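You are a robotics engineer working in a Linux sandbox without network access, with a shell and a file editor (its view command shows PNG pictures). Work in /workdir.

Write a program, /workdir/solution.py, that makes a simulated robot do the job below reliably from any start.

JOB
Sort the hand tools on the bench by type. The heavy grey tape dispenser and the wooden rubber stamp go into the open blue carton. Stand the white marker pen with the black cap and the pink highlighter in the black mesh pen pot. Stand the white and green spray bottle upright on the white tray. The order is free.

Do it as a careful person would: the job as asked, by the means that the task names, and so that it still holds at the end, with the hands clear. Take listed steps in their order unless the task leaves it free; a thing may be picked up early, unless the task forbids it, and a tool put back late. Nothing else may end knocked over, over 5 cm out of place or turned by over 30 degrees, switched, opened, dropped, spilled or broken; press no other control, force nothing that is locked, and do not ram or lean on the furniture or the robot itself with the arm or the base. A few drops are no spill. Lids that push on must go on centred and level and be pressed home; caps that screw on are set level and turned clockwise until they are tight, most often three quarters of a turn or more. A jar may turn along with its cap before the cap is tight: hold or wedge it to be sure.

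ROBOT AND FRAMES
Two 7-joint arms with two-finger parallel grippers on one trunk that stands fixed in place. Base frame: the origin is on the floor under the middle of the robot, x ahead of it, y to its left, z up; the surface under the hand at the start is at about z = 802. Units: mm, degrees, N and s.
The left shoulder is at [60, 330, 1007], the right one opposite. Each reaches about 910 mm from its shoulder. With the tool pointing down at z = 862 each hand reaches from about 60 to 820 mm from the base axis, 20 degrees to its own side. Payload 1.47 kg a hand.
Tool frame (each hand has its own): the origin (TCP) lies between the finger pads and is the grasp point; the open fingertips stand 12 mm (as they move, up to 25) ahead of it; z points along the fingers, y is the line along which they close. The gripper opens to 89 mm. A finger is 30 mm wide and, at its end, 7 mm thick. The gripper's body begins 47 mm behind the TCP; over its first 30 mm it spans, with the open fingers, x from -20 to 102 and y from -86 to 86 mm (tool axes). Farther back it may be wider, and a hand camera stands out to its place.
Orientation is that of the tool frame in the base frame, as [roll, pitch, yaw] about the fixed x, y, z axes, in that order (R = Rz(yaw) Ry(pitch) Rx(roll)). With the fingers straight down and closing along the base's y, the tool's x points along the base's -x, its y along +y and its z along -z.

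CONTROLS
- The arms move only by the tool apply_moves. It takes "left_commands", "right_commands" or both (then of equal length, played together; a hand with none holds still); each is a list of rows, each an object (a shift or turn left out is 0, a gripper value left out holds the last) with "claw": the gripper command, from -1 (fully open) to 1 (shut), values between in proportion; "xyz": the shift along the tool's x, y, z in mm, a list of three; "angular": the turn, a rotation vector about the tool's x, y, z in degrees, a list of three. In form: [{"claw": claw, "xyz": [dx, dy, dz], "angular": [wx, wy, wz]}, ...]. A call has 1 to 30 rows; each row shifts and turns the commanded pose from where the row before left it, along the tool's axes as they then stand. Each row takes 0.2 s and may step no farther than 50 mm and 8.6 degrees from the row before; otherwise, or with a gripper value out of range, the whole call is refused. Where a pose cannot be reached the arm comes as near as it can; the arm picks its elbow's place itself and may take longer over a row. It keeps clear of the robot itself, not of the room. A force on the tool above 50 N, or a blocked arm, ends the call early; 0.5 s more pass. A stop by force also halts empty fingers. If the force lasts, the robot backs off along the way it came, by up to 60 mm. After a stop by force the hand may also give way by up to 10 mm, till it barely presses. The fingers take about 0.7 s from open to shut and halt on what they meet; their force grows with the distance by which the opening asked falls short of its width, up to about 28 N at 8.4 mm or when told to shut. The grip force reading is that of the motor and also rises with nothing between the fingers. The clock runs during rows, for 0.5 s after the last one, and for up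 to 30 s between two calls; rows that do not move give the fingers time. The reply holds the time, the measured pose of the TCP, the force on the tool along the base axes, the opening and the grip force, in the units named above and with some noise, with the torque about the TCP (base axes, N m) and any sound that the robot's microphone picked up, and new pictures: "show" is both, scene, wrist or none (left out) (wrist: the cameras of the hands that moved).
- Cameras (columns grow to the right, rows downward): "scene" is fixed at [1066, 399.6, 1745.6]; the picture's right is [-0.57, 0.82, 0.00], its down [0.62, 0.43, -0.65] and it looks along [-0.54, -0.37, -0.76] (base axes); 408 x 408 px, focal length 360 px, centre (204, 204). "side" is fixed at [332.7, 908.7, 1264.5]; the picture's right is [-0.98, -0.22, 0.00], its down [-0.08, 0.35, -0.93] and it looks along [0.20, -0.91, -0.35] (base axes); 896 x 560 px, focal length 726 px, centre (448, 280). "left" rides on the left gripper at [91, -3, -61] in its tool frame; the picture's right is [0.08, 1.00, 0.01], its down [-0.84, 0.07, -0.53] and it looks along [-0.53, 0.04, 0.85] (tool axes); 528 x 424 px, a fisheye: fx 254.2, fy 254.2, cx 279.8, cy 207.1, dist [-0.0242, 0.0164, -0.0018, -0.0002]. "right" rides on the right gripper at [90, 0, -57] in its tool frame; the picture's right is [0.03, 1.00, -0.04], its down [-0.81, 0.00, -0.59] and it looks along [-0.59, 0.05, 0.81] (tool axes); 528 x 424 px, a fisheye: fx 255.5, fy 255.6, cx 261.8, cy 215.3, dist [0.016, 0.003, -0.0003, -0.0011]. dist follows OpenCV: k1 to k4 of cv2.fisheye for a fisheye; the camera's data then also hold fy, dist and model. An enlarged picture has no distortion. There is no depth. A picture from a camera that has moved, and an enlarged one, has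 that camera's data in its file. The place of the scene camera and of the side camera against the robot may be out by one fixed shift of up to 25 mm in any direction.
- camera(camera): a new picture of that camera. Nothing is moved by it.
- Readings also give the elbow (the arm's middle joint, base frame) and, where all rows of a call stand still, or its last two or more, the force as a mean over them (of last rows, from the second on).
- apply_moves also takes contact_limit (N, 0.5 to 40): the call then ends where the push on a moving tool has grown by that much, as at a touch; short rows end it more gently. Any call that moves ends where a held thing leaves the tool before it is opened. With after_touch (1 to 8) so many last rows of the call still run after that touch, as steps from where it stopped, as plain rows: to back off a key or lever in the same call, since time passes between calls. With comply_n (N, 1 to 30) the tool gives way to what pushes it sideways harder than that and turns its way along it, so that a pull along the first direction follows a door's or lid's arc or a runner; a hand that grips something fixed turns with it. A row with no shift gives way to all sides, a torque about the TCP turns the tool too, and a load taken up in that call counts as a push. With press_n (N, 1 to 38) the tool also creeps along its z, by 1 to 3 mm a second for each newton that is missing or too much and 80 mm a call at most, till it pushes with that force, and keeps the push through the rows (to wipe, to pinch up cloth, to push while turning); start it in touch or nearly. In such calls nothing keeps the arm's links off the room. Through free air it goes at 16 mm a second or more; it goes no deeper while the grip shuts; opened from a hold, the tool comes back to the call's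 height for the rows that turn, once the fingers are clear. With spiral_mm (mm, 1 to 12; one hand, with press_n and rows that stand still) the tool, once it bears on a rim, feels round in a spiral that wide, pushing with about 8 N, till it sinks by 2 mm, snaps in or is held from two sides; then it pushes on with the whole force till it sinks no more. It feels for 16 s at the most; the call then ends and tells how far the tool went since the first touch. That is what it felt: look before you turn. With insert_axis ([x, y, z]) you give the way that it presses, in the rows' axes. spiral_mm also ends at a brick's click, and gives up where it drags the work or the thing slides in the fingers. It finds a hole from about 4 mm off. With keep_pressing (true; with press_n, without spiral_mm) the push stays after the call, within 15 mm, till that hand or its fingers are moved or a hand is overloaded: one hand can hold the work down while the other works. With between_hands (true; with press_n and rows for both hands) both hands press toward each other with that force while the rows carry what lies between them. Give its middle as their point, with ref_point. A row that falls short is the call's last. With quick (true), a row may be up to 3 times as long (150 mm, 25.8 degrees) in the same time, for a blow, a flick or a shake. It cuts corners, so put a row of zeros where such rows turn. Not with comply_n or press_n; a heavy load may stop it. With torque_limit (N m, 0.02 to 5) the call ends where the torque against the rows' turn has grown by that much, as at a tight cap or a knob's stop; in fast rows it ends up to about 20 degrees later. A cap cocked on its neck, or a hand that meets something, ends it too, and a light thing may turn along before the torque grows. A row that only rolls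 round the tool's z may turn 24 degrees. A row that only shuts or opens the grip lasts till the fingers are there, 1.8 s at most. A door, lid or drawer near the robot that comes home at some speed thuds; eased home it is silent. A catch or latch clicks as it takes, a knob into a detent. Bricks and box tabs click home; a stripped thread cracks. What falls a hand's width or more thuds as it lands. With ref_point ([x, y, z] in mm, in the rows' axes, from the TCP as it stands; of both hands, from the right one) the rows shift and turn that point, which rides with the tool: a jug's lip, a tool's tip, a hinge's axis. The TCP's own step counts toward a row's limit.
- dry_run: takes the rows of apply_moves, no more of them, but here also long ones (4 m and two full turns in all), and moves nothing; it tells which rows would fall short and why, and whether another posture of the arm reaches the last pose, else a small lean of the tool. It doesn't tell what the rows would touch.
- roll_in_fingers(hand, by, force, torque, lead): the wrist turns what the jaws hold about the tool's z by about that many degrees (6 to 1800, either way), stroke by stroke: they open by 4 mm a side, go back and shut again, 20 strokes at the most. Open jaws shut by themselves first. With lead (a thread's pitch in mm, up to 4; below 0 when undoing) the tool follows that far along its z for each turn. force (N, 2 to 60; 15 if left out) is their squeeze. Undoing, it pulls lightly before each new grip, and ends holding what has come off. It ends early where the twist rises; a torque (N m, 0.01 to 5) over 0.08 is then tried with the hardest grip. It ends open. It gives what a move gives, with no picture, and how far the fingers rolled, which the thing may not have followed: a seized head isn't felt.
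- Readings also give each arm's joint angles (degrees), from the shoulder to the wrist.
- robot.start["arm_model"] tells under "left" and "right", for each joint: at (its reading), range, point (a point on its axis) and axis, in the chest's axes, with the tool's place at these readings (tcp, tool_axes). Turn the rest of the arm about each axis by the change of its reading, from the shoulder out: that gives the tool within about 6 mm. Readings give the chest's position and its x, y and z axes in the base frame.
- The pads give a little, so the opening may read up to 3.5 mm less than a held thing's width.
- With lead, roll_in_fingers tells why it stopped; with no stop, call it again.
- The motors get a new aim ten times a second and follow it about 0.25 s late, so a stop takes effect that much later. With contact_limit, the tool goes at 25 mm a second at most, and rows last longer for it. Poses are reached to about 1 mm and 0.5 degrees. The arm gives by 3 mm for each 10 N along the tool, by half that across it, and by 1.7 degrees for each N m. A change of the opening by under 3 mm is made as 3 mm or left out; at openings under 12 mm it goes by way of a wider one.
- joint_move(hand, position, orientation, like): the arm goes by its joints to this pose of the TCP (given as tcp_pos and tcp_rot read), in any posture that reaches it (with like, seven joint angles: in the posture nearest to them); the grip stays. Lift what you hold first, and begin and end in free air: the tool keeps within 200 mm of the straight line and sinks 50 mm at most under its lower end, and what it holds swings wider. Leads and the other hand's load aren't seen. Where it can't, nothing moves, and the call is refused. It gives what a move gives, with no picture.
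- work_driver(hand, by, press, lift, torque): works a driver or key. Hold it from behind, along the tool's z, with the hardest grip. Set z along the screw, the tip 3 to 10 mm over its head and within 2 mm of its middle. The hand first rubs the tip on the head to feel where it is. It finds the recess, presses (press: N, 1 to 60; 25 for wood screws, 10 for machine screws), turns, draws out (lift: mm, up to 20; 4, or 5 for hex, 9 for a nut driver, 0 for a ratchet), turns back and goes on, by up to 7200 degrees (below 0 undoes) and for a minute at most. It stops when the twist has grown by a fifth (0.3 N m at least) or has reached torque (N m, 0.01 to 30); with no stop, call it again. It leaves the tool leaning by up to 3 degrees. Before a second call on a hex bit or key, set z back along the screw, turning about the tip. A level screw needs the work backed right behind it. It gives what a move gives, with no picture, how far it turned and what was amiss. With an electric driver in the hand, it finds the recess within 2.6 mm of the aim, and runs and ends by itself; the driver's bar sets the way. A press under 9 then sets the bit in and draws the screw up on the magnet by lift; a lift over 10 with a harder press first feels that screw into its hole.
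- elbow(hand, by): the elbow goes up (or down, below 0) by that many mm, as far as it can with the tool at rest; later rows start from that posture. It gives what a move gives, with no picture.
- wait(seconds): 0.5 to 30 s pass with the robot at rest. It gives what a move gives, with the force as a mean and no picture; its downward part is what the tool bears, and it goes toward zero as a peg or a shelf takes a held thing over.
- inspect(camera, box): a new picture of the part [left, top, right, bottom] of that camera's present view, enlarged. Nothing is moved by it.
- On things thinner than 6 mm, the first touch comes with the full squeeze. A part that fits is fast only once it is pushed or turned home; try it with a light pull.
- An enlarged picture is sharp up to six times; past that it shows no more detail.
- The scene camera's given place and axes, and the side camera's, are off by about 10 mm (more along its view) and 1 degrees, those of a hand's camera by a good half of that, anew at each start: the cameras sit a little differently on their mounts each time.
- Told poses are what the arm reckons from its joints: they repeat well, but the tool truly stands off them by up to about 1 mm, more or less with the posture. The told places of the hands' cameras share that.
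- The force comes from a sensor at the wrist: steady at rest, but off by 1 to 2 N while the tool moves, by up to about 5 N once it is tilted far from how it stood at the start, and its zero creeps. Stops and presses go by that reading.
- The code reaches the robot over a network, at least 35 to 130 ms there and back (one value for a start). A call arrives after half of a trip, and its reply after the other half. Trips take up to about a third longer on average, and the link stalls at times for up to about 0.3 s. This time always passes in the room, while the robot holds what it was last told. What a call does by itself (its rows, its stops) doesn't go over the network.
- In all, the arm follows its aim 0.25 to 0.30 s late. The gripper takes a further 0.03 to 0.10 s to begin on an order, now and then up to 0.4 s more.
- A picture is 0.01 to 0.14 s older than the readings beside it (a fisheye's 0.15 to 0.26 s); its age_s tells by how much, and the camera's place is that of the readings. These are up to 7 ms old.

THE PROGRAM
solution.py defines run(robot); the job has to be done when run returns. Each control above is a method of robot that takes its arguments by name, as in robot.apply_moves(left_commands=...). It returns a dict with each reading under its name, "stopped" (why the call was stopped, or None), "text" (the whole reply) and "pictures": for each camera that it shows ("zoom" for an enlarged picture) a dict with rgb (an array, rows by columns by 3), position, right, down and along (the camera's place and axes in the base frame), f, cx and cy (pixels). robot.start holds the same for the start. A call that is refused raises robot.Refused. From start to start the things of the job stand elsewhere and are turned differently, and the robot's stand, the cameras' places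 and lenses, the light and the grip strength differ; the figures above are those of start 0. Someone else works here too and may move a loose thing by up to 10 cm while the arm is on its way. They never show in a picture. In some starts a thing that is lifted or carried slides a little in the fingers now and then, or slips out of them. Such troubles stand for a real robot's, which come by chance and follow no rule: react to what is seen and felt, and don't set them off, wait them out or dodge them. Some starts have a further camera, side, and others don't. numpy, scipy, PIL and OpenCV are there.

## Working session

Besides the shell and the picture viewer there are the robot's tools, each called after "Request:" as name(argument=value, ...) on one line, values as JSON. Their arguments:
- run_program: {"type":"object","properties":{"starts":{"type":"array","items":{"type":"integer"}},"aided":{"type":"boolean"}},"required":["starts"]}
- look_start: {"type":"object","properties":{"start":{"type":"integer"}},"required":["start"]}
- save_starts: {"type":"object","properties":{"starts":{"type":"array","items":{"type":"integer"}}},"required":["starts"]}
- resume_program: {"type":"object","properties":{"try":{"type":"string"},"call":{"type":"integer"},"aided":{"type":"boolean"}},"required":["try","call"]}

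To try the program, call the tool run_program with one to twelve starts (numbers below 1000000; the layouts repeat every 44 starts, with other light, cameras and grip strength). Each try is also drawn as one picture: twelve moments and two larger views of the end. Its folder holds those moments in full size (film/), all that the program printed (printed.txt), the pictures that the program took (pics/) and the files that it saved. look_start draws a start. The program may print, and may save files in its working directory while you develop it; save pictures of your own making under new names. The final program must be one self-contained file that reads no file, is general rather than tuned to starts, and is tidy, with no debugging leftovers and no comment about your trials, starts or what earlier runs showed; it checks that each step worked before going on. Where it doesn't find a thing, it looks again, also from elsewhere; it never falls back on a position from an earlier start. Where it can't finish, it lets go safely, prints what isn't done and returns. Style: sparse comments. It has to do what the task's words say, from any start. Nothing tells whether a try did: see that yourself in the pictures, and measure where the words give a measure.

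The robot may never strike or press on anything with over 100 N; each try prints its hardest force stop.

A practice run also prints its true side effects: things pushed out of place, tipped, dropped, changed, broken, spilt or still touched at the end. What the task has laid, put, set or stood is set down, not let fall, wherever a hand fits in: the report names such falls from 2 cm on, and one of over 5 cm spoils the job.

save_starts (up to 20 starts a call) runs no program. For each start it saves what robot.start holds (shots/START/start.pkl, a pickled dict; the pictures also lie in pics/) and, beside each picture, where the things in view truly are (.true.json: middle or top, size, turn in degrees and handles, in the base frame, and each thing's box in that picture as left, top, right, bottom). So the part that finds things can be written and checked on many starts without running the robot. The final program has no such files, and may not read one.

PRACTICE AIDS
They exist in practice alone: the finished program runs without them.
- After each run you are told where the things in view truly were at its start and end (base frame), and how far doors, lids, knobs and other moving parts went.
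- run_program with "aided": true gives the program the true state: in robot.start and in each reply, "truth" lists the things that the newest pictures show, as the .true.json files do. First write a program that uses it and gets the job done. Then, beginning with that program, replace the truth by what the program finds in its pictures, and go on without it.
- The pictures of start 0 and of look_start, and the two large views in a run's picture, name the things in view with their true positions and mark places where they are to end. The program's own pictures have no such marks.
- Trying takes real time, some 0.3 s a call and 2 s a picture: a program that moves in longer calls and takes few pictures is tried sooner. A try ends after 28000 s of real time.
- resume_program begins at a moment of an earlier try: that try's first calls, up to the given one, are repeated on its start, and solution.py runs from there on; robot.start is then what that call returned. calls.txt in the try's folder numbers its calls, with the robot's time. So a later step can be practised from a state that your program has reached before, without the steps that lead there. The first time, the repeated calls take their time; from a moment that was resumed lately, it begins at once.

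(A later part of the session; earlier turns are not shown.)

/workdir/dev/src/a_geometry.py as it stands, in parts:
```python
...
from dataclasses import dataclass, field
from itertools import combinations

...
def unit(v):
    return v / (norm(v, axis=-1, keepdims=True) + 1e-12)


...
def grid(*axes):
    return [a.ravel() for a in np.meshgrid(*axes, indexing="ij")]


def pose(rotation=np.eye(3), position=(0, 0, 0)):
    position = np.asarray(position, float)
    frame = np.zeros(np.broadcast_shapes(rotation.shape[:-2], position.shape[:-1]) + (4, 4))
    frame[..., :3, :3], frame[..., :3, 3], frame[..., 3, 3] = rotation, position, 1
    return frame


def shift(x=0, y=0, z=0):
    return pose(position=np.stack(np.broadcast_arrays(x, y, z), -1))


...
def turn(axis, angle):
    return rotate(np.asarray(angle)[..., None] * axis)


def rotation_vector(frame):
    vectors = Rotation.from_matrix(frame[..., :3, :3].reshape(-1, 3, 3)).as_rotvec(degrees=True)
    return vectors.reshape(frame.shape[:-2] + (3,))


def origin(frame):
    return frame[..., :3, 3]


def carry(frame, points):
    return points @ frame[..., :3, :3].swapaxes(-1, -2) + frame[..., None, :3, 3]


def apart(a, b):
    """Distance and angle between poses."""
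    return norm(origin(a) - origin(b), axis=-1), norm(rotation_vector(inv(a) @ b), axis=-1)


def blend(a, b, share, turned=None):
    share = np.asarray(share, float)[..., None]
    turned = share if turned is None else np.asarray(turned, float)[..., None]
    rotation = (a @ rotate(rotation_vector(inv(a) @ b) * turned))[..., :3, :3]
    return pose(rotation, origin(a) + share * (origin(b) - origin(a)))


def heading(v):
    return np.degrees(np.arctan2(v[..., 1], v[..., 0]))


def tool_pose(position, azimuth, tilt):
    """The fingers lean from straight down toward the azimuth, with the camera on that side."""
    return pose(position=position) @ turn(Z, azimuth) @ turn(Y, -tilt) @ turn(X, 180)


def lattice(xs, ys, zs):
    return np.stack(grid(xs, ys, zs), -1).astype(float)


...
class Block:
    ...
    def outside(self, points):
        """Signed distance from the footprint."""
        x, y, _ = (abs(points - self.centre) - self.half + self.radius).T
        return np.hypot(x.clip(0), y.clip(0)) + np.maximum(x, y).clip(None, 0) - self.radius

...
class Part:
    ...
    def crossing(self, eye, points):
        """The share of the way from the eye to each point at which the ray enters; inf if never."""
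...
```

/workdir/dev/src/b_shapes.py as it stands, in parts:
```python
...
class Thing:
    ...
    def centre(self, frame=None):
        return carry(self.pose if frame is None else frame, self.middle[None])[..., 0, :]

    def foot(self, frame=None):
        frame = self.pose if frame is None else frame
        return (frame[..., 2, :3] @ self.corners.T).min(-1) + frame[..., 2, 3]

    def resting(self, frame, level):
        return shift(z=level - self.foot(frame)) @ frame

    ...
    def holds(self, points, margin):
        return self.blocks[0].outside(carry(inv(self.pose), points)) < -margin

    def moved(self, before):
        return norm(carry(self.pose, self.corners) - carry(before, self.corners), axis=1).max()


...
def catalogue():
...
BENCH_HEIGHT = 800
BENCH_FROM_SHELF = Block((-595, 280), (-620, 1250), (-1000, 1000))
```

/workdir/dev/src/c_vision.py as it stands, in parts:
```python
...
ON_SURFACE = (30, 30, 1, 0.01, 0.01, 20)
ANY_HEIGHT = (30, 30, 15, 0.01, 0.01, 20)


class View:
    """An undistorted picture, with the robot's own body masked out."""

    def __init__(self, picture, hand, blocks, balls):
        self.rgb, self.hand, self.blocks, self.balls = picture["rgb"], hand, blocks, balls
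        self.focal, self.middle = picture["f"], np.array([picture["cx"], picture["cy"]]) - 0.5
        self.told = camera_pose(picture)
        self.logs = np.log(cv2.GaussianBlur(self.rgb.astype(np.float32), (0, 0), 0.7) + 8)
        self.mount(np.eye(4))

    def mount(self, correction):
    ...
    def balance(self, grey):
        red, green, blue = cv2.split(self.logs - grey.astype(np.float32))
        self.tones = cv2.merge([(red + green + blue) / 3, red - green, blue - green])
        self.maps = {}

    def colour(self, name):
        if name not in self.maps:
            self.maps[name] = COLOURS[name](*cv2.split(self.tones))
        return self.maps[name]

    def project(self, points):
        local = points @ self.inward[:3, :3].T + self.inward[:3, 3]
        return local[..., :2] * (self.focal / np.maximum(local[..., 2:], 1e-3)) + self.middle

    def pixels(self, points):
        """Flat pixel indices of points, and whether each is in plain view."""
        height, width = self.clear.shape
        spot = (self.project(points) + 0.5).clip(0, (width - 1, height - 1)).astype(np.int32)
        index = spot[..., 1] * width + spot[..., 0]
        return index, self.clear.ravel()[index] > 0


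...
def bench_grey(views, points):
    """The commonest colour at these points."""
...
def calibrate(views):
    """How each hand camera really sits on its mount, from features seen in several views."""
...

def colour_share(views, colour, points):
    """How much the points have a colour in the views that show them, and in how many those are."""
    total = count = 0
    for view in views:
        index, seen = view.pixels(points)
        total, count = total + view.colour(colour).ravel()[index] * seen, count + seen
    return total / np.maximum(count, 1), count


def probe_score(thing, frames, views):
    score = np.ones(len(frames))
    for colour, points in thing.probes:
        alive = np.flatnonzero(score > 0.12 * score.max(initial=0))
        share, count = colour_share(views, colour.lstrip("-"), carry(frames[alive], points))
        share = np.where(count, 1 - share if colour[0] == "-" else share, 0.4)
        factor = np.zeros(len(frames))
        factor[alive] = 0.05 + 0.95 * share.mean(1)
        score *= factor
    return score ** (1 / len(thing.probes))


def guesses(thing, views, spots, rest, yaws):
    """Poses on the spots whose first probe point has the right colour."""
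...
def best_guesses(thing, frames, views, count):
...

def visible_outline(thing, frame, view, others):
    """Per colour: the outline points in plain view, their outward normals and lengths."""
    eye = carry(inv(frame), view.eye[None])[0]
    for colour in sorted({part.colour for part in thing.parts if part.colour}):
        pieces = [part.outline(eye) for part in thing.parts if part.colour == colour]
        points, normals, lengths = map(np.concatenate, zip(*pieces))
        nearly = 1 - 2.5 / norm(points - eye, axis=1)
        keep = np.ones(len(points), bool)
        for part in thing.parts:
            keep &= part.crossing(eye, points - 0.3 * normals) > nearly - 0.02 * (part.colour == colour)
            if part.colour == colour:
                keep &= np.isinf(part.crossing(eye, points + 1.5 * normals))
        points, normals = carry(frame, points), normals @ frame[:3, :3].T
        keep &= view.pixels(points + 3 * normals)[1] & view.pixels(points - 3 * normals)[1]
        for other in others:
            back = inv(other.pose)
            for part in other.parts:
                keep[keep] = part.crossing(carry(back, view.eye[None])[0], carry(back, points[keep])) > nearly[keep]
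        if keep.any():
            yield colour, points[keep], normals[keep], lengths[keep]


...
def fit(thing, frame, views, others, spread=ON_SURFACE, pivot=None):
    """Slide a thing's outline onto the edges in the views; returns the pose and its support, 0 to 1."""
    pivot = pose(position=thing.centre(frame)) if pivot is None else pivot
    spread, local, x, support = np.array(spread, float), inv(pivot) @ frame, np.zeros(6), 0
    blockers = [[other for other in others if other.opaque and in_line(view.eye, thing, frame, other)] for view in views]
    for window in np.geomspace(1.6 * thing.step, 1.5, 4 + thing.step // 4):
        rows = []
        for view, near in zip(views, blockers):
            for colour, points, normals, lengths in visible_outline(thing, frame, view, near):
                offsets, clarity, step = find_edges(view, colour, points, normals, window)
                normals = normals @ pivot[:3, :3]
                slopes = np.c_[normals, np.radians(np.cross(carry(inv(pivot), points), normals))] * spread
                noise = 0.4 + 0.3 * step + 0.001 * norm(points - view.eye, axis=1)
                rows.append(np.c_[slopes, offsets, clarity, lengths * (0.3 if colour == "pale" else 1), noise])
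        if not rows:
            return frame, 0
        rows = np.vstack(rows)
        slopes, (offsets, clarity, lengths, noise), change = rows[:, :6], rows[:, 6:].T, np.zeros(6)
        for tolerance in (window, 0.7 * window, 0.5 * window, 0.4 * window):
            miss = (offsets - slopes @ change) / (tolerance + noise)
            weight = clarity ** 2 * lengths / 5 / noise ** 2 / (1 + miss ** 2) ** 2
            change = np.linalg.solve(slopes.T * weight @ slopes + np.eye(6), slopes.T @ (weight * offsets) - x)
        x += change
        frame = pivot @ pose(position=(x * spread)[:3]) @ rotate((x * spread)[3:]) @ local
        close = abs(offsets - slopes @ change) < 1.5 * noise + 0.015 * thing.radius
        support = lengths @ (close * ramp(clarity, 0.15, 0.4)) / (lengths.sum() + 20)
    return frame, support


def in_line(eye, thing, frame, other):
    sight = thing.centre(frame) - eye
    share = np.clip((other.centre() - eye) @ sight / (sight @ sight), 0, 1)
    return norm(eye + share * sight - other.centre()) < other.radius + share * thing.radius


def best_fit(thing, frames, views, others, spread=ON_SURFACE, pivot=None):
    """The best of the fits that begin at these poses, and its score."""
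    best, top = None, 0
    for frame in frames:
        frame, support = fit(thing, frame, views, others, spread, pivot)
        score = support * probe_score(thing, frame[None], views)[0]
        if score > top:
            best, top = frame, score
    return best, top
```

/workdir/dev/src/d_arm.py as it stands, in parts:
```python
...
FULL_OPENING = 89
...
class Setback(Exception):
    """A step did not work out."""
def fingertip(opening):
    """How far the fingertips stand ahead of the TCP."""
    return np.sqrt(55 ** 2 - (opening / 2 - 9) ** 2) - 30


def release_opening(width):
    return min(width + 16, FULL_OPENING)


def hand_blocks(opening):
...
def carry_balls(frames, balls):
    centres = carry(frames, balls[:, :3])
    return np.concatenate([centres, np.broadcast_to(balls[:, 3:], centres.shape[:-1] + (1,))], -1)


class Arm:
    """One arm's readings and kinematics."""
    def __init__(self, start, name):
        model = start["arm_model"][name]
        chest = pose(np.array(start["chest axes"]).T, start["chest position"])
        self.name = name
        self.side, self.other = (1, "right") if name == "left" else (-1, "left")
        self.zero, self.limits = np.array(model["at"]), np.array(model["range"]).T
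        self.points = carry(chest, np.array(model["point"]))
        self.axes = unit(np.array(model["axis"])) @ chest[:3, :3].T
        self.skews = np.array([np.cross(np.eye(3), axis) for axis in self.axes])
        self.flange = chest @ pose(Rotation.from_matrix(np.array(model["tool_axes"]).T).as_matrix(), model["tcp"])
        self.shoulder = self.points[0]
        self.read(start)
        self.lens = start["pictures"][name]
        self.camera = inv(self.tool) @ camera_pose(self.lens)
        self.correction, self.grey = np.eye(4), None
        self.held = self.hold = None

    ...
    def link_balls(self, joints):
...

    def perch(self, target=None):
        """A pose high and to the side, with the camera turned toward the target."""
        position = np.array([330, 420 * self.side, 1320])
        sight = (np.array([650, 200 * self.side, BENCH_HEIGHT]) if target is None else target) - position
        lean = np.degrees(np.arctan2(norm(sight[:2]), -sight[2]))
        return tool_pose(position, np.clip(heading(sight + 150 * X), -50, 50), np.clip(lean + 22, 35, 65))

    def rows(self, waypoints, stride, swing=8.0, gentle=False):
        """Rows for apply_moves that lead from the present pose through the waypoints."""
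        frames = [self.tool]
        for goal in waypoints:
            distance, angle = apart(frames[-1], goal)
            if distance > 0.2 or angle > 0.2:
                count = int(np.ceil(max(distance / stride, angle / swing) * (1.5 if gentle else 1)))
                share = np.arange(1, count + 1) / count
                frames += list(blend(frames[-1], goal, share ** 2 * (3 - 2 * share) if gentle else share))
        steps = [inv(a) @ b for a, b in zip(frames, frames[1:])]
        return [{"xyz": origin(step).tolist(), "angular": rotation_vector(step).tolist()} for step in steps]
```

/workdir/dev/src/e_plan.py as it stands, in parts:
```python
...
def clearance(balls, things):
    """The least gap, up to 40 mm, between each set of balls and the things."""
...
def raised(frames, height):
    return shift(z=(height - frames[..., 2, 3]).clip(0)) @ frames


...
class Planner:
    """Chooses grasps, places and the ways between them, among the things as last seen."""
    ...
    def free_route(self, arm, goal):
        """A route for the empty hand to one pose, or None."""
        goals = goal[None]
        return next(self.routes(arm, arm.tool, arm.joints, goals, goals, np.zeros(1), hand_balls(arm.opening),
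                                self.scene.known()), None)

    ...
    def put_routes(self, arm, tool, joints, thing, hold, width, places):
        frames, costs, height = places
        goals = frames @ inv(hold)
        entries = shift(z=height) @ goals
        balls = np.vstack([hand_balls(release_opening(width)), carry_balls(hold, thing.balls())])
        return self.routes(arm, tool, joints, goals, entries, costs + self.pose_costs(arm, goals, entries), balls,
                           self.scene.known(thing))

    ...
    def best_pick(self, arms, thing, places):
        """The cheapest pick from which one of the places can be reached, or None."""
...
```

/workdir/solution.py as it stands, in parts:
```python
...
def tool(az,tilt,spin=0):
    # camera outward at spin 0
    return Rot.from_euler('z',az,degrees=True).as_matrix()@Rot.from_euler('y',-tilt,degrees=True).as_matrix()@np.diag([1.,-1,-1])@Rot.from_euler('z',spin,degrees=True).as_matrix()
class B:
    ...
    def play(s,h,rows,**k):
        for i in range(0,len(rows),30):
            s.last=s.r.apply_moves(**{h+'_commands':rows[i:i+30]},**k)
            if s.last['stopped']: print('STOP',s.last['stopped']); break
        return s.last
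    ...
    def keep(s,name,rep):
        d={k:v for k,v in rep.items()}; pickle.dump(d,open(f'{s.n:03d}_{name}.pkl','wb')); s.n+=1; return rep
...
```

View /workdir/dev/a.png

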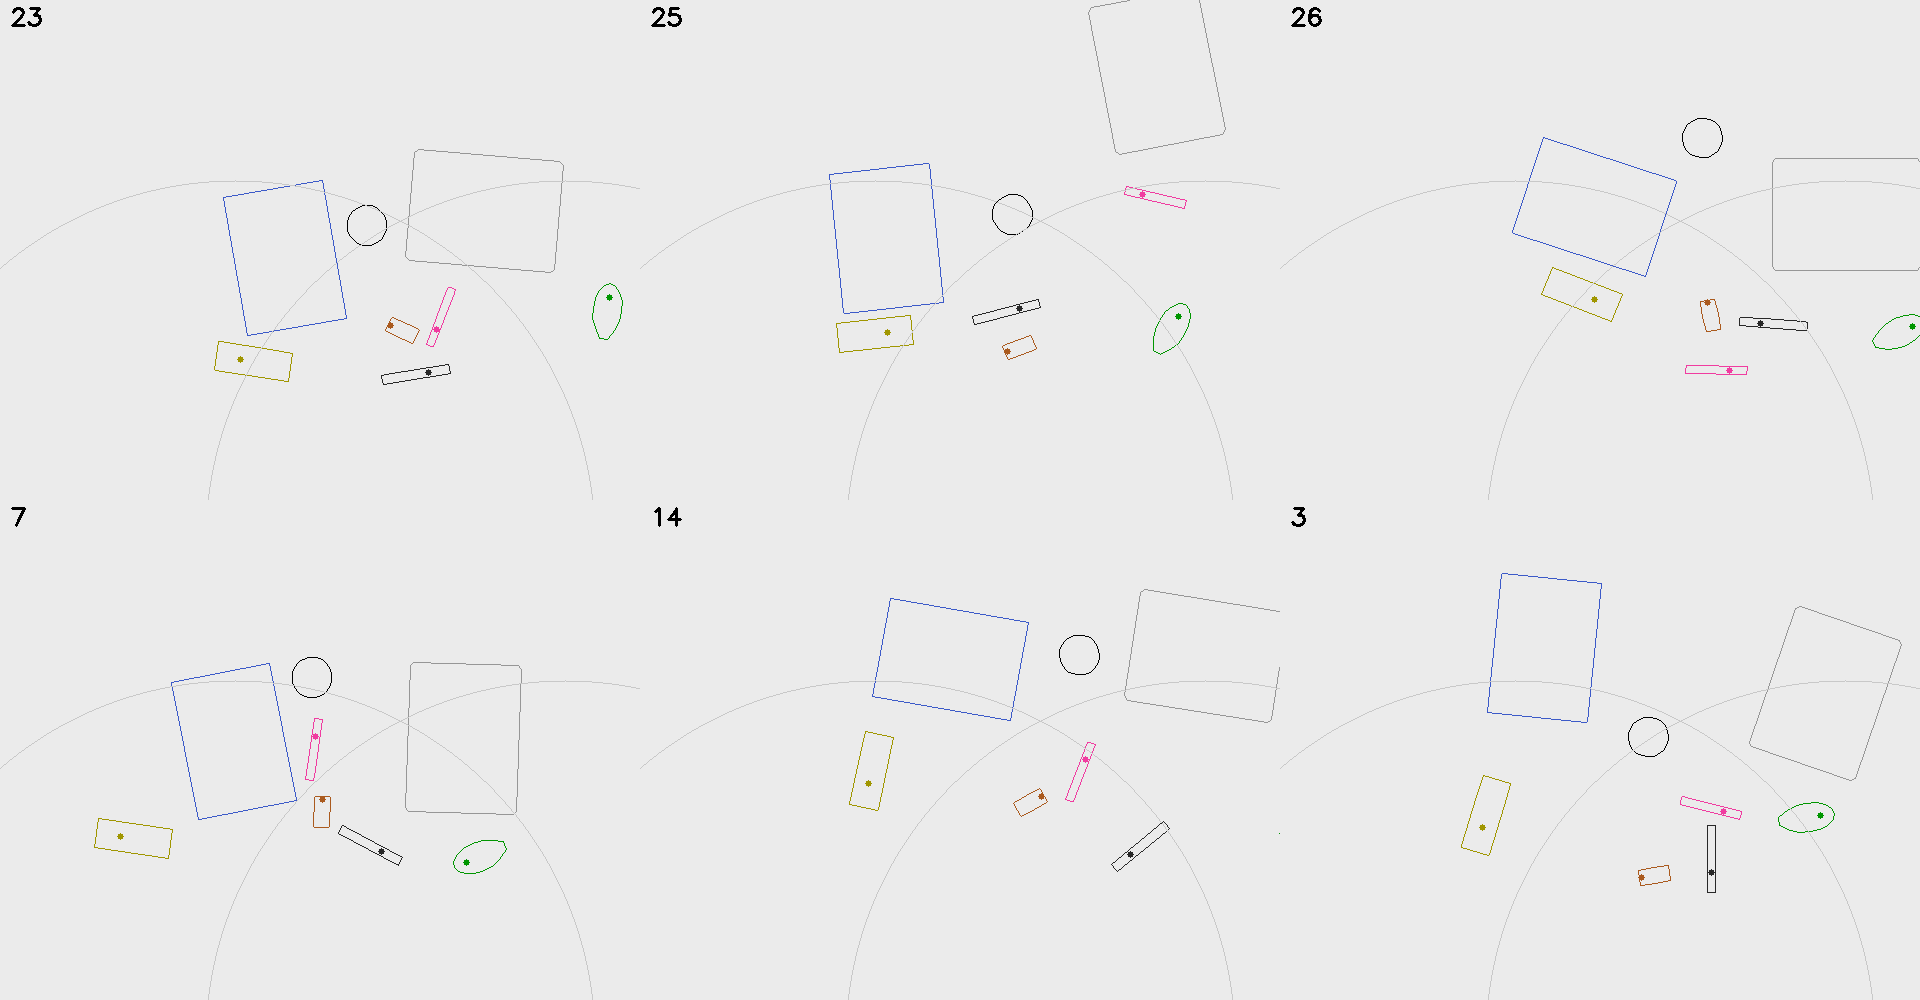

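```bash
cd /workdir/dev; python - <<'E'
p='src/d_arm.py'; s=open(p).read()
a=s.index('    def rows(self')
s=s[:a]+'''    def rows(self, frames, stride, swing=8):
        """Rows for apply_moves that lead through the poses, easing in and out."""
        frames = np.concatenate([[self.tool], frames])
        distance, angle = apart(frames[:-1], frames[1:])
        effort = np.r_[0, np.cumsum(np.maximum(distance / stride, angle / swing) + 1e-6)]
        counts = np.arange(1, np.ceil(effort[-1]) + 3)
        pace = np.minimum(counts, counts[::-1]).clip(1, 3)
        marks = np.interp(pace.cumsum() / pace.sum() * effort[-1], effort, range(len(frames)))
        index = marks.astype(int).clip(0, len(frames) - 2)
        frames = np.concatenate([[self.tool], blend(frames[index], frames[index + 1], marks - index)])
        steps = inv(frames[:-1]) @ frames[1:]
        return [{"xyz": origin(step).tolist(), "angular": rotation_vector(step).tolist()} for step in steps]


'''
open(p,'w').write(s)
p='src/c_vision.py'; s=open(p).read()
s=s.replace('''    def pixels(self, points):
        """Flat pixel indices of points, and whether each is in plain view."""
        height, width = self.clear.shape
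        spot = (self.project(points) + 0.5).clip(0, (width - 1, height - 1)).astype(np.int32)
        index = spot[..., 1] * width + spot[..., 0]
        return index, self.clear.ravel()[index] > 0
''','''    def pixels(self, points, others=()):
        """Flat pixel indices of points, and whether each is in plain view past the other things."""
        height, width = self.clear.shape
        spot = (self.project(points) + 0.5).clip(0, (width - 1, height - 1)).astype(np.int32)
        index = spot[..., 1] * width + spot[..., 0]
        seen = self.clear.ravel()[index] > 0
        for other in others:
            if other.opaque and seen.any():
                seen[seen] = ~other.hides(self.eye, points[seen])
        return index, seen
''')
s=s.replace("def colour_share(views, colour, points):","def colour_share(views, colour, points, others=()):").replace("        index, seen = view.pixels(points)\n        total","        index, seen = view.pixels(points, others)\n        total")
s=s.replace("def probe_score(thing, frames, views):","def probe_score(thing, frames, views, others=()):").replace("carry(frames[alive], points))","carry(frames[alive], points), others)")
s=s.replace('''        keep &= view.pixels(points + 3 * normals)[1] & view.pixels(points - 3 * normals)[1]
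        for other in others:
            back = inv(other.pose)
            for part in other.parts:
                keep[keep] = part.crossing(carry(back, view.eye[None])[0], carry(back, points[keep])) > nearly[keep]
''','''        keep &= view.pixels(points + 3 * normals)[1] & view.pixels(points - 3 * normals, others)[1]
''')
s=s.replace('''    blockers = [[other for other in others if other.opaque and in_line(view.eye, thing, frame, other)] for view in views]
''','').replace("for view, near in zip(views, blockers):","for view in views:").replace("frame, view, near)","frame, view, others)")
a=s.index('def in_line'); b=s.index('def best_fit')
s=s[:a]+'''def share_in_view(thing, frame, views, others):
    points = carry(frame, np.vstack([points for colour, points in thing.probes if colour[0] != "-"]))
    return np.any([view.pixels(points, others)[1] for view in views], axis=0).mean()


'''+s[b:]
s=s.replace("probe_score(thing, frame[None], views)[0]","probe_score(thing, frame[None], views, others)[0]")
s=s.replace("ANY_HEIGHT = (30, 30, 15, 0.01, 0.01, 20)\n","ANY_HEIGHT = (30, 30, 15, 0.01, 0.01, 20)\nLEANING = (15, 15, 2, 10, 10, 10)\nIN_HAND = (6, 0.7, 6, 1.5, 12, 1.5)\nFOUND, SURE = 0.3, 0.55\n")
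open(p,'w').write(s)
p='src/b_shapes.py'; s=open(p).read()
s=s.replace('''    def moved(self''','''    def hides(self, eye, points):
        hidden = np.zeros(len(points), bool)
        if norm(np.cross(unit(points - eye), self.centre() - eye), axis=1).min() < self.radius:
            eye, points = carry(inv(self.pose), eye[None])[0], carry(inv(self.pose), points)
            for part in self.parts:
                hidden |= part.crossing(eye, points) < 1 - 2.5 / norm(points - eye, axis=1)
        return hidden

    def moved(self''')
s=s.replace("(-620, 1250), (-1000, 1000))","(-620, 1250), (-30, 0))")
open(p,'w').write(s)
E
cat > src/c_zscene.py <<'E'
class Scene:
    """Where the things are, as far as the pictures have shown."""

    def __init__(self):
        self.things = catalogue()
        self.carton, self.shelf, self.tray, self.pot, self.bottle, dispenser, stamp, highlighter, marker = self.things
        self.homes = {self.bottle: self.tray, dispenser: self.carton, stamp: self.carton,
                      highlighter: self.pot, marker: self.pot}
        self.level = BENCH_HEIGHT

    def known(self, but=None):
        return [thing for thing in self.things if thing.pose is not None and thing is not but]

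    def on_bench(self, points, margin):
        if self.shelf.pose is None:
            return np.ones(len(points), bool)
        return BENCH_FROM_SHELF.outside(carry(inv(self.shelf.pose), points)) < -margin

    def at_home(self, thing):
        home = self.homes[thing]
        if thing.pose is None or home.pose is None or thing.foot() > self.level + 25:
            return False
        if home is self.tray:
            return thing.pose[2, 2] > 0.99 and home.holds(carry(thing.pose, thing.parts[0].corners), 0).all()
        return home.holds(thing.centre()[None], 5)[0]

    def search(self, thing, views, near=None):
        """The likeliest pose of a thing, all over the bench or near a point, and its score."""
        others = self.known(thing)
        spots = lattice(np.arange(50, 1300, thing.step), np.arange(-900, 1300, thing.step), self.level)
        if near is not None:
            spots = spots[norm((spots - near)[:, :2], axis=1) < 115 + thing.radius / 2]
        if thing is self.shelf:
            frames = guesses(thing, views, spots, np.eye(4), np.arange(-60, 60, 2))
            frame, score = best_fit(thing, best_guesses(thing, frames, views, 4), views, others)
            slid = best_guesses(thing, frame @ shift(y=np.arange(-400, 400, 5)), views, 1) if score else []
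            return best_fit(thing, slid, views, others)
        spots, results = spots[self.on_bench(spots, -25)], [(None, 0)]
        if self.homes.get(thing) is self.pot and self.pot.pose is not None:
            x, y, yaw, lean = grid(*[range(-24, 25, 6)] * 2, range(0, 360, 10), (90, -90, 78, -78, 69, -69, 61, -61))
            frames = self.pot.pose @ shift(x, y) @ turn(Z, yaw) @ turn(Y, lean)
            frames = thing.resting(frames, self.level + self.pot.floor)
            frames = frames[clearance(carry_balls(frames, thing.balls()), [self.pot]) > -5]
            results.append(best_fit(thing, best_guesses(thing, frames, views, 3), views, others, LEANING))
        yaws = np.arange(0, 360, 360 if thing is self.pot else 6)
        for rest in thing.rests:
            if max(score for _, score in results) < SURE:
                frames = best_guesses(thing, guesses(thing, views, spots, rest, yaws), views, 4)
                spread = ANY_HEIGHT if thing is self.carton else ON_SURFACE
                results.append(best_fit(thing, frames, views, others, spread))
        return max(results, key=lambda result: result[1])

    def find(self, thing, views):
        frame, score = self.search(thing, views)
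        if score > FOUND:
            thing.pose = frame
            if thing is self.carton:
                self.level = thing.foot()
        return score > FOUND

    def track(self, thing, views):
        """Follow a thing from where it was; None if that place is hidden, False if the thing is gone."""
        others = self.known(thing)
        if share_in_view(thing, thing.pose, views, others) < 0.6:
            return None
        in_pot = self.homes.get(thing) is self.pot and self.at_home(thing)
        frame, score = best_fit(thing, [thing.pose], views, others, LEANING if in_pot else ON_SURFACE)
        if score < SURE:
            frame, score = max((frame, score), self.search(thing, views, thing.centre()), key=lambda result: result[1])
        if score > FOUND:
            thing.pose = frame
        return score > FOUND


E
cat > src/f_job.py <<'E'
# ---------------------------------------------------------------- the job

EASY_POSTURE = [0, -55, 0, 122, 0, 60, 0]
SURVEY = ((400, 150, 1300, -30, 52), (430, 300, 1330, -10, 75), (360, 400, 1300, 15, 42))
SECOND_SURVEY = ((520, 120, 1260, -15, 25), (480, 480, 1290, -40, 35), (330, 250, 1250, 25, 20))


class Job:
    def __init__(self, robot):
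        self.robot, self.scene = robot, Scene()
        self.arms = {name: Arm(robot.start, name) for name in ("left", "right")}
        self.planner = Planner(self.arms, self.scene)

    def read(self, reply):
        for arm in self.arms.values():
            arm.read(reply)
            if arm.held:
                arm.held.pose = arm.tool @ arm.hold
        return reply["stopped"]

    def play(self, arm, rows, **options):
        for first in range(0, len(rows), 30):
            stopped = self.read(self.robot.apply_moves(**{arm.name + "_commands": rows[first:first + 30]}, **options))
            if arm.held and arm.opening < 6:
                raise Setback(f"the {arm.held.name} slipped out of the fingers")
            if stopped:
                return stopped
        return None

    def move(self, arm, frames, stride=45, **options):
        if max(part.max() for part in apart(arm.tool, np.array(frames))) < 0.7:
            return
        stopped = self.play(arm, arm.rows(frames, stride), **options)
        distance, angle = apart(arm.tool, frames[-1])
        if stopped or distance > 8 or angle > 4:
            raise Setback(f"the {arm.name} hand did not get there ({stopped or 'out of reach'})")

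    def touch(self, arm, depth, force):
        """Sink slowly until something pushes back; tells whether it did."""
        return bool(self.play(arm, arm.rows([shift(z=-depth) @ arm.tool], 1.2), contact_limit=force))

    def open(self, arm, opening):
        self.play(arm, [{"claw": 1 - 2 * opening / FULL_OPENING}, {}])

    def travel(self, arm, route):
        for leg in route.legs[:3]:
            self.move(arm, leg, 30 if arm.held else 45)

    def swing(self, arm, goal):
        angles = Rotation.from_matrix(goal[:3, :3]).as_euler("xyz", degrees=True)
        self.read(self.robot.joint_move(hand=arm.name, position=origin(goal).tolist(), orientation=angles.tolist(),
                                        like=EASY_POSTURE))

    def go(self, arm, goal):
        """Take the empty hand to a pose high over the bench."""
        route = self.planner.free_route(arm, goal)
        if route:
            self.travel(arm, route)
        else:
            self.play(arm, arm.rows([raised(arm.tool, self.scene.level + 380)], 30), contact_limit=10)
            self.swing(arm, goal)

    def rest(self, arm, target=None):
        self.go(arm, arm.perch(target))
        if arm.opening < FULL_OPENING - 5:
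            self.open(arm, FULL_OPENING)

    def look(self, arm, target=None, radius=170):
        box = arm.window(target, radius)
        picture = self.robot.inspect(camera=arm.name, box=box)["pictures"]["zoom"]
        other = self.arms[arm.other]
        balls = np.vstack([each.link_balls(each.joints) for each in (arm, other)])
        view = View(picture, arm.name, arm.outlines(camera=False) + other.outlines(camera=True), balls)
        view.mount(arm.correction)
        if arm.grey is not None:
            view.balance(arm.grey)
        return view

    def watch(self, arm, target=None, radius=170):
        """A view from each hand, once this one has settled."""
        self.play(arm, [{}])
        return [self.look(each, target, radius) for each in (arm, self.arms[arm.other])]

    def tour(self, stations):
        views = []
        for arm in self.arms.values():
            for x, y, z, azimuth, tilt in stations:
                self.go(arm, tool_pose((x, y * arm.side, z), azimuth * arm.side, tilt))
                self.play(arm, [{}])
                views.append(self.look(arm))
            self.rest(arm)
        return views + self.watch(arm)

    def survey(self):
        """Calibrate the hand cameras and find everything."""
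        for arm in sorted(self.arms.values(), key=lambda each: -each.side * each.tool[1, 3]):
            self.go(arm, pose(arm.tool[:3, :3], (300, 250 * arm.side, 1290)))
        views = self.watch(arm)
        self.rest(self.arms["right"])
        views += self.tour(SURVEY)
        corrections = calibrate(views)
        for arm in self.arms.values():
            own = [view for view in views if view.hand == arm.name]
            arm.correction = corrections[arm.name]
            arm.grey = bench_grey(own, lattice(range(450, 1000, 20), range(-500, 700, 20), BENCH_HEIGHT))
            for view in own:
                view.mount(arm.correction)
                view.balance(arm.grey)
        for thing in self.scene.things:
            self.scene.find(thing, views)

    def refresh(self, views, *needed):
        """Bring all loose things up to date; the needed ones have to be seen."""
        held = [arm.held for arm in self.arms.values()]
        for thing in self.scene.known(self.scene.shelf):
            if thing not in held and not self.scene.track(thing, views) and thing in needed:
                raise Setback(f"the {thing.name} is not to be seen")

    def reach_for(self, pick, thing, places):
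        """Bring the open fingers around the thing, following it if it is moved."""
        arm = pick.arm
        for _ in range(5):
            planned = thing.pose
            self.open(arm, pick.opening)
            self.travel(arm, pick.route)
            self.refresh(self.watch(arm, thing.centre()), thing)
            if thing.moved(planned) < 8:
                goal, seen = thing.pose @ inv(planned) @ pick.route.goal, thing.pose
                entry = goal @ inv(pick.route.goal) @ pick.route.entry
                self.move(arm, [entry])
                arm.way_out = entry
                self.move(arm, [shift(z=6) @ goal], 15, contact_limit=6)
                if self.scene.track(thing, self.watch(arm, thing.centre())) is not False and thing.moved(seen) < 6:
                    return pick, goal
                self.move(arm, [entry], 15)
            pick = self.planner.best_pick([arm], thing, places())
            if not pick:
                break
        raise Setback(f"the {thing.name} was moved out of the hand's way")

    def grasp(self, pick, thing, goal):
        arm = pick.arm
        tips = carry(goal, lattice((-15, 15), 0, fingertip(pick.grip.width)))
        if tips[:, 2].min() > thing.foot() + 5:
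            self.move(arm, [goal], 3, contact_limit=6)
        elif self.touch(arm, 14, 3):
            self.move(arm, [shift(z=3.5) @ arm.tool], 3)
        self.play(arm, [{}, {}])
        arm.unloaded = arm.force[2]
        self.open(arm, 0)
        if not -5 < arm.opening - pick.grip.width < 7:
            raise Setback(f"the fingers missed the {thing.name}")
        hold = inv(arm.tool) @ thing.pose
        arm.held, arm.hold = thing, shift(y=-carry(hold, np.array([pick.grip.point]))[0, 1]) @ hold
        arm.way_out = None
        self.move(arm, [shift(z=25) @ arm.tool], 8)
        self.play(arm, [{}, {}])
        return max(arm.unloaded - arm.force[2], 0)

    def check_hold(self, arm, views):
        """See how the thing sits in the fingers now."""
        thing, others = arm.held, self.scene.known(arm.held)
        pads = arm.tool @ shift(z=fingertip(arm.opening) - 10)
        frame, score = best_fit(thing, [thing.pose], views, others, IN_HAND, pads)
        if score < SURE:
            x, z, angle = grid(range(-20, 21, 4), range(-12, 21, 4), range(-60, 61, 3))
            frames = pads @ shift(x, 0, z) @ turn(Y, angle) @ inv(pads) @ thing.pose
            other = best_fit(thing, best_guesses(thing, frames, views, 3), views, others, IN_HAND, pads)
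            frame, score = other if other[1] > score + 0.1 else (frame, score)
        if score > FOUND:
            thing.pose, arm.hold = frame, inv(arm.tool) @ frame

    def bring(self, arm, holder, places):
        """Carry the held thing to just over its place; returns the tool pose that sets it down."""
        thing = arm.held
        for _ in range(6):
            route = next(self.planner.put_routes(arm, arm.tool, arm.joints, thing, arm.hold, arm.opening + 2, places()),
                         None)
            if not route:
                break
            hold, stood = arm.hold, holder.pose
            self.travel(arm, route)
            views = self.watch(arm, (thing.centre() + thing.centre(route.goal @ hold)) / 2, 200)
            self.check_hold(arm, views)
            self.refresh(views, holder)
            if thing.moved(arm.tool @ hold) < 6 and holder.moved(stood) < 6:
                slide = thing.centre(arm.tool @ hold) - thing.centre() + (origin(holder.pose) - origin(stood)) * (1 - Z)
                return pose(position=slide) @ route.goal
        raise Setback(f"no way to put the {thing.name} down")

    def set_down(self, arm, goal, weight):
        thing, above = arm.held, raised(goal, arm.tool[2, 3])
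        self.move(arm, [above], 10)
        arm.way_out = above
        self.move(arm, [shift(z=10) @ goal], 15, contact_limit=5 + weight / 2)
        if not self.touch(arm, 24, 2.5 + weight):
            raise Setback(f"nothing bears the {thing.name}")
        self.move(arm, [shift(z=1.5) @ arm.tool], 2)
        arm.held = None
        self.open(arm, release_opening(arm.opening + 2))
        thing.pose = self.scene.settled(thing)
        self.move(arm, [above], 15)
        arm.way_out = None

    def transfer(self, thing):
        holder = self.scene.homes[thing]
        places = partial(self.planner.places, thing, holder)
        pick = self.planner.best_pick(self.arms.values(), thing, places())
        if not pick:
            raise Setback(f"no way to take the {thing.name}")
        arm, helper = pick.arm, self.arms[pick.arm.other]
        self.rest(helper, (thing.centre() + holder.centre()) / 2)
        pick, goal = self.reach_for(pick, thing, places)
        weight = self.grasp(pick, thing, goal)
        self.check_hold(arm, self.watch(arm, thing.centre()))
        self.set_down(arm, self.bring(arm, holder, places), weight)
        self.refresh(self.watch(arm, thing.centre()), thing)
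        self.rest(arm)

    def recover(self):
        for arm in self.arms.values():
            if arm.held:
                arm.held = None
            self.open(arm, min(arm.opening + 20, FULL_OPENING))
            if arm.way_out is not None:
                self.play(arm, arm.rows([arm.way_out], 15))
                arm.way_out = None
            self.rest(arm)

    def work(self):
        self.survey()
        for thing in self.scene.homes:
            try:
                self.refresh(self.watch(self.arms["left"]))
                self.transfer(thing)
            except (Setback, self.robot.Refused) as setback:
                print("Setback:", setback)
                self.recover()


def run(robot):
    Job(robot).work()
E
python - <<'E'
p='src/a_geometry.py'; s=open(p).read()
s=s.replace("from itertools","from functools import partial\nfrom itertools"); open(p,'w').write(s)
p='src/c_zscene.py'; s=open(p).read()
s=s.replace('''    def search(self''','''    def settled(self, thing):
        """The pose that a thing takes once it is let go."""
        if self.homes[thing] is self.pot and self.at_home(thing):
            return thing.resting(thing.pose, self.level + self.pot.floor)
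        ups = np.array([thing.pose[:3, :3] @ rest[2, :3] for rest in thing.rests])
        rotation = Rotation.align_vectors([Z], [ups[ups[:, 2].argmax()]])[0].as_matrix()
        return thing.resting(pose(rotation @ thing.pose[:3, :3], origin(thing.pose)), self.level + 1)

    def search(self''').replace("        return score > FOUND\n\n\n","        return bool(score > FOUND)\n\n\n"); open(p,'w').write(s)
p='src/d_arm.py'; s=open(p).read()
s=s.replace("self.held = self.hold = None","self.held = self.hold = self.way_out = None")
s=s.replace('''    def perch(''','''    def outlines(self, camera):
        """Corners of the hand's pieces, a little enlarged, for masking pictures."""
        blocks = [block for block in hand_blocks(self.opening) if camera or block.centre[0] < 30]
        return [carry(self.tool, block.corners + 2 * np.sign(block.corners - block.centre)) for block in blocks]

    def window(self, target, radius):
        """The box of the camera's fisheye picture that shows a ball, or else the bench at large."""
        size, focal = np.array(self.lens["rgb"].shape[1::-1]), self.lens["f"]
        middle, half = np.array([self.lens["cx"], self.lens["cy"]]), 175
        if target is None:
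            middle = middle - [0, 20]
        else:
            sight = carry(inv(self.tool @ self.camera), target[None])[0]
            middle = middle + focal * np.arctan2(norm(sight[:2]), sight[2]) * unit(sight[:2])
            half = int(np.clip(focal * radius / norm(sight), 45, half))
        middle = middle.clip(half, size - half).astype(int)
        return np.r_[middle - half, middle + half].tolist()

    def perch('''); open(p,'w').write(s)
p='src/c_vision.py'; s=open(p).read()
s=s.replace("        self.mount(np.eye(4))\n",""); open(p,'w').write(s)
E
cat > tail.py <<'E'


# ======== dev only
import pickle as _pk, time as _tm, traceback as _tb
np.set_printoptions(precision=1, suppress=True, linewidth=220)
_NM = {'carton': 'display carton', 'tray': 'weighing tray'}
_L = []; _V = []; _T = {}; _J = []
def _log(*a): _L.append(' '.join(f'{x:.2f}' if isinstance(x, float) else str(x) for x in a))
def _err(t, F=None):
    u = _T.get(_NM.get(t.name, t.name)); F = t.pose if F is None else F
    if F is None: return 'none'
    if not u: return f'at {t.centre(F)}'
    c = t.centre(F) - (u['centre'] if 'centre' in u else np.array(u['top']) + [0, 0, 8])
    return f"err {c} yaw {(heading(F[:3, 0]) - u['yaw'] + 90) % 180 - 90:.0f} ttilt {u.get('tilt')}"
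def _wrap(cls, name, after=None, before=None):
    f = getattr(cls, name)
    def g(*a, **k):
        st = before(*a, **k) if before else None
        r = f(*a, **k)
        if after: after(r, st, *a, **k)
        return r
    setattr(cls, name, g)
def _tilt(F): return float(np.degrees(np.arccos(-F[2, 2].clip(-1, 1))) * np.sign(F[2, 0] + 1e-6))
_S = []
_bf = best_fit
def best_fit(*a, **k):
    r = _bf(*a, **k); _S.append(round(float(r[1]), 2)); return r
def _pre(s, t, *a, **k): _S.clear(); return t.pose
def _snap(job):
    for v in _V[-2:]: v['poses'] = {t.name: t.pose for t in job.scene.things}; v['level'] = job.scene.level
def _trk(r, st, s, t, views):
    _snap(_J[0])
    if r is not None: _log('    track', t.name, r, list(_S), 'moved', float(t.moved(st)), _err(t))
_wrap(Scene, 'find', lambda r, st, s, t, v: (_snap(_J[0]), _log('  find', t.name, r, list(_S), _err(t))), _pre)
_wrap(Scene, 'track', _trk, _pre)
_wrap(Job, 'check_hold', lambda r, st, s, arm, v: (_snap(s), _log('  hold', list(_S), 'moved', float(arm.held.moved(st)), 'rot', rotation_vector(inv(arm.tool) @ arm.held.pose @ inv(st) @ arm.tool), _err(arm.held))), lambda s, arm, v: _pre(s, arm.held))
def _lk(v, st, s, arm, *a, **k):
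    _V.append(dict(jpg=cv2.imencode('.jpg', v.rgb, [1, 97])[1], f=v.focal, c=v.middle + .5, told=v.told, hand=v.hand, blocks=v.blocks, balls=v.balls, truth=dict(_T),
                   before={t.name: t.pose for t in s.scene.things}, arms={n: (a.tool, a.joints, a.opening, a.held and a.held.name, a.hold) for n, a in s.arms.items()})); _log('   view', len(_V) - 1, arm.name)
_wrap(Job, 'look', _lk)
_wrap(Planner, 'best_pick', lambda k, st, s, arms, t, *a, **kw: _log('PICK', t.name, *([k.arm.name, float(k.cost), 'grip', k.grip.point, 'tilt', _tilt(k.route.goal), 'open', k.opening] if k else [None]), 'cpu', _tm.process_time() - st), lambda *a, **k: _tm.process_time())
_wrap(Job, 'travel', lambda r, st, s, arm, ro: _log('  travelled', float(ro.cost), 'tilt', _tilt(ro.goal)))
_wrap(Job, 'grasp', lambda r, st, s, pick, *a: _log('  GRASPED weight', r))
class _R:
    def __init__(s, r): s.r = r; s.start = r.start; s.Refused = r.Refused
    def __getattr__(s, n):
        def f(**k):
            try: r = getattr(s.r, n)(**k)
            except s.r.Refused as e: _log('REFUSED', n, e); raise
            _T.update({t['name']: t for t in r.get('truth') or []})
            if 'left_tcp_pos' in r:
                h = k.get('hand') or ('left' if 'left_commands' in k else 'right'); rows = k.get(h + '_commands', [])
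                if rows != [{}] or r['stopped']:
                    _log('      >', h[0], r['clock'], n[:5], len(rows), k.get('contact_limit', ''), np.array(r[h + '_tcp_pos']), 'q', np.array(r[h + '_joint angles']).round().astype(int), 'F', np.array(r[h + '_force']), r[h + '_torque'], 'w', r[h + '_grip_width'], r[h + '_grip_force'], r['stopped'] or '', *[v for q, v in r.items() if 'sound' in q])
            return r
        return f
_print = print
def print(*a): _log('PRINT', *a); _print(*a)
_run = run
_wrap(Job, '__init__', lambda r, st, s, *a: _J.append(s))
def run(robot):
    for x in (_L, _V, _T, _J): x.clear()
    t0 = _tm.process_time()
    try: _run(_R(robot))
    except Exception: print(_tb.format_exc()[-900:])
    _log('cpu', _tm.process_time() - t0)
    open('log.txt', 'w').write('\n'.join(_L))
    _pk.dump((_V, {n: (a.correction, a.grey) for n, a in _J[0].arms.items()}, robot.start), open('d.pkl', 'wb'))
E
cat > build.sh <<'E'
#!/bin/bash
cd /workdir/dev; cat src/*.py "$@" > ../solution.py; python -m py_compile ../solution.py && wc -l ../solution.py; rm -rf ../__pycache__
E
chmod +x build.sh; ./build.sh tail.py
```

```text
1404 ../solution.py
```

Request:
run_program(starts=[1], aided=true)

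```text
start 1: the program ran to its end; ended at 382 s after 273 calls; force stops 0; side effects: none; picture: runs/007_start1/film.png
truly, at the start (base frame, mm): tape dispenser middle [393.0, 400.0, 841.0], turned -127.0 degrees; display carton middle [668.0, 387.0, 860.0], turned 81.0 degrees; rubber stamp middle [417.0, 63.0, 844.0], turned -32.0 degrees; spray bottle middle [637.0, -248.0, 940.0], turned -160.0 degrees; weighing tray top [746.0, -1.0, 808.0], turned -88.0 degrees; marker pen middle [563.0, -46.0, 814.0], turned -84.0 degrees; pen pot middle [704.0, 188.0, 854.0], turned -88.0 degrees; highlighter middle [528.0, 90.0, 814.0], turned 159.0 degrees; spray bottle trigger middle [672.0, -235.0, 1030.0], turned to -0.0 degrees (shut 0.0, open 20.0)
truly, at the end (base frame, mm): tape dispenser middle [682.0, 384.0, 845.0], turned -159.0 degrees; display carton middle [668.0, 387.0, 860.0], turned 81.0 degrees; rubber stamp middle [617.0, 437.0, 848.0], turned -34.0 degrees; spray bottle middle [749.0, 0.0, 944.0], turned -148.0 degrees; weighing tray top [746.0, -1.0, 808.0], turned -88.0 degrees; marker pen middle [563.0, -46.0, 814.0], turned -84.0 degrees; pen pot middle [704.0, 188.0, 854.0], turned -88.0 degrees; highlighter middle [709.0, 178.0, 868.0], turned -71.0 degrees
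truly, parts that move: spray bottle trigger turns from 0 (shut) to 20 (open) degrees: -0 at the start, -0 to -0 on the way, -0 at the end; scanner power switch turns from -9 (shut) to 9 (open) degrees: 9 at the start, 9 to 9 on the way, 9 at the end; label printer lid turns from 0 (shut) to 105 (open) degrees: -0 at the start, -0 to -0 on the way, -0 at the end; printer power switch slides from 0 (shut) to 16 (open) mm: 0 at the start, 0 to 0 on the way, 0 at the end; white ruled notebook cover turns from 0 (shut) to 180 (open) degrees: -0 at the start, -0 to -0 on the way, -0 at the end; blue grid notebook cover turns from 0 (shut) to 180 (open) degrees: -0 at the start, -0 to -0 on the way, -0 at the end; bench basket front left wheel turns from 0 (shut) to 360 (open) degrees: 0 at the start, 0 to 0 on the way, 0 at the end; bench basket pull handle turns from 0 (shut) to 140 (open) degrees: -0 at the start, -0 to -0 on the way, -0 at the end
Setback: the marker pen was moved out of the hand's way
```

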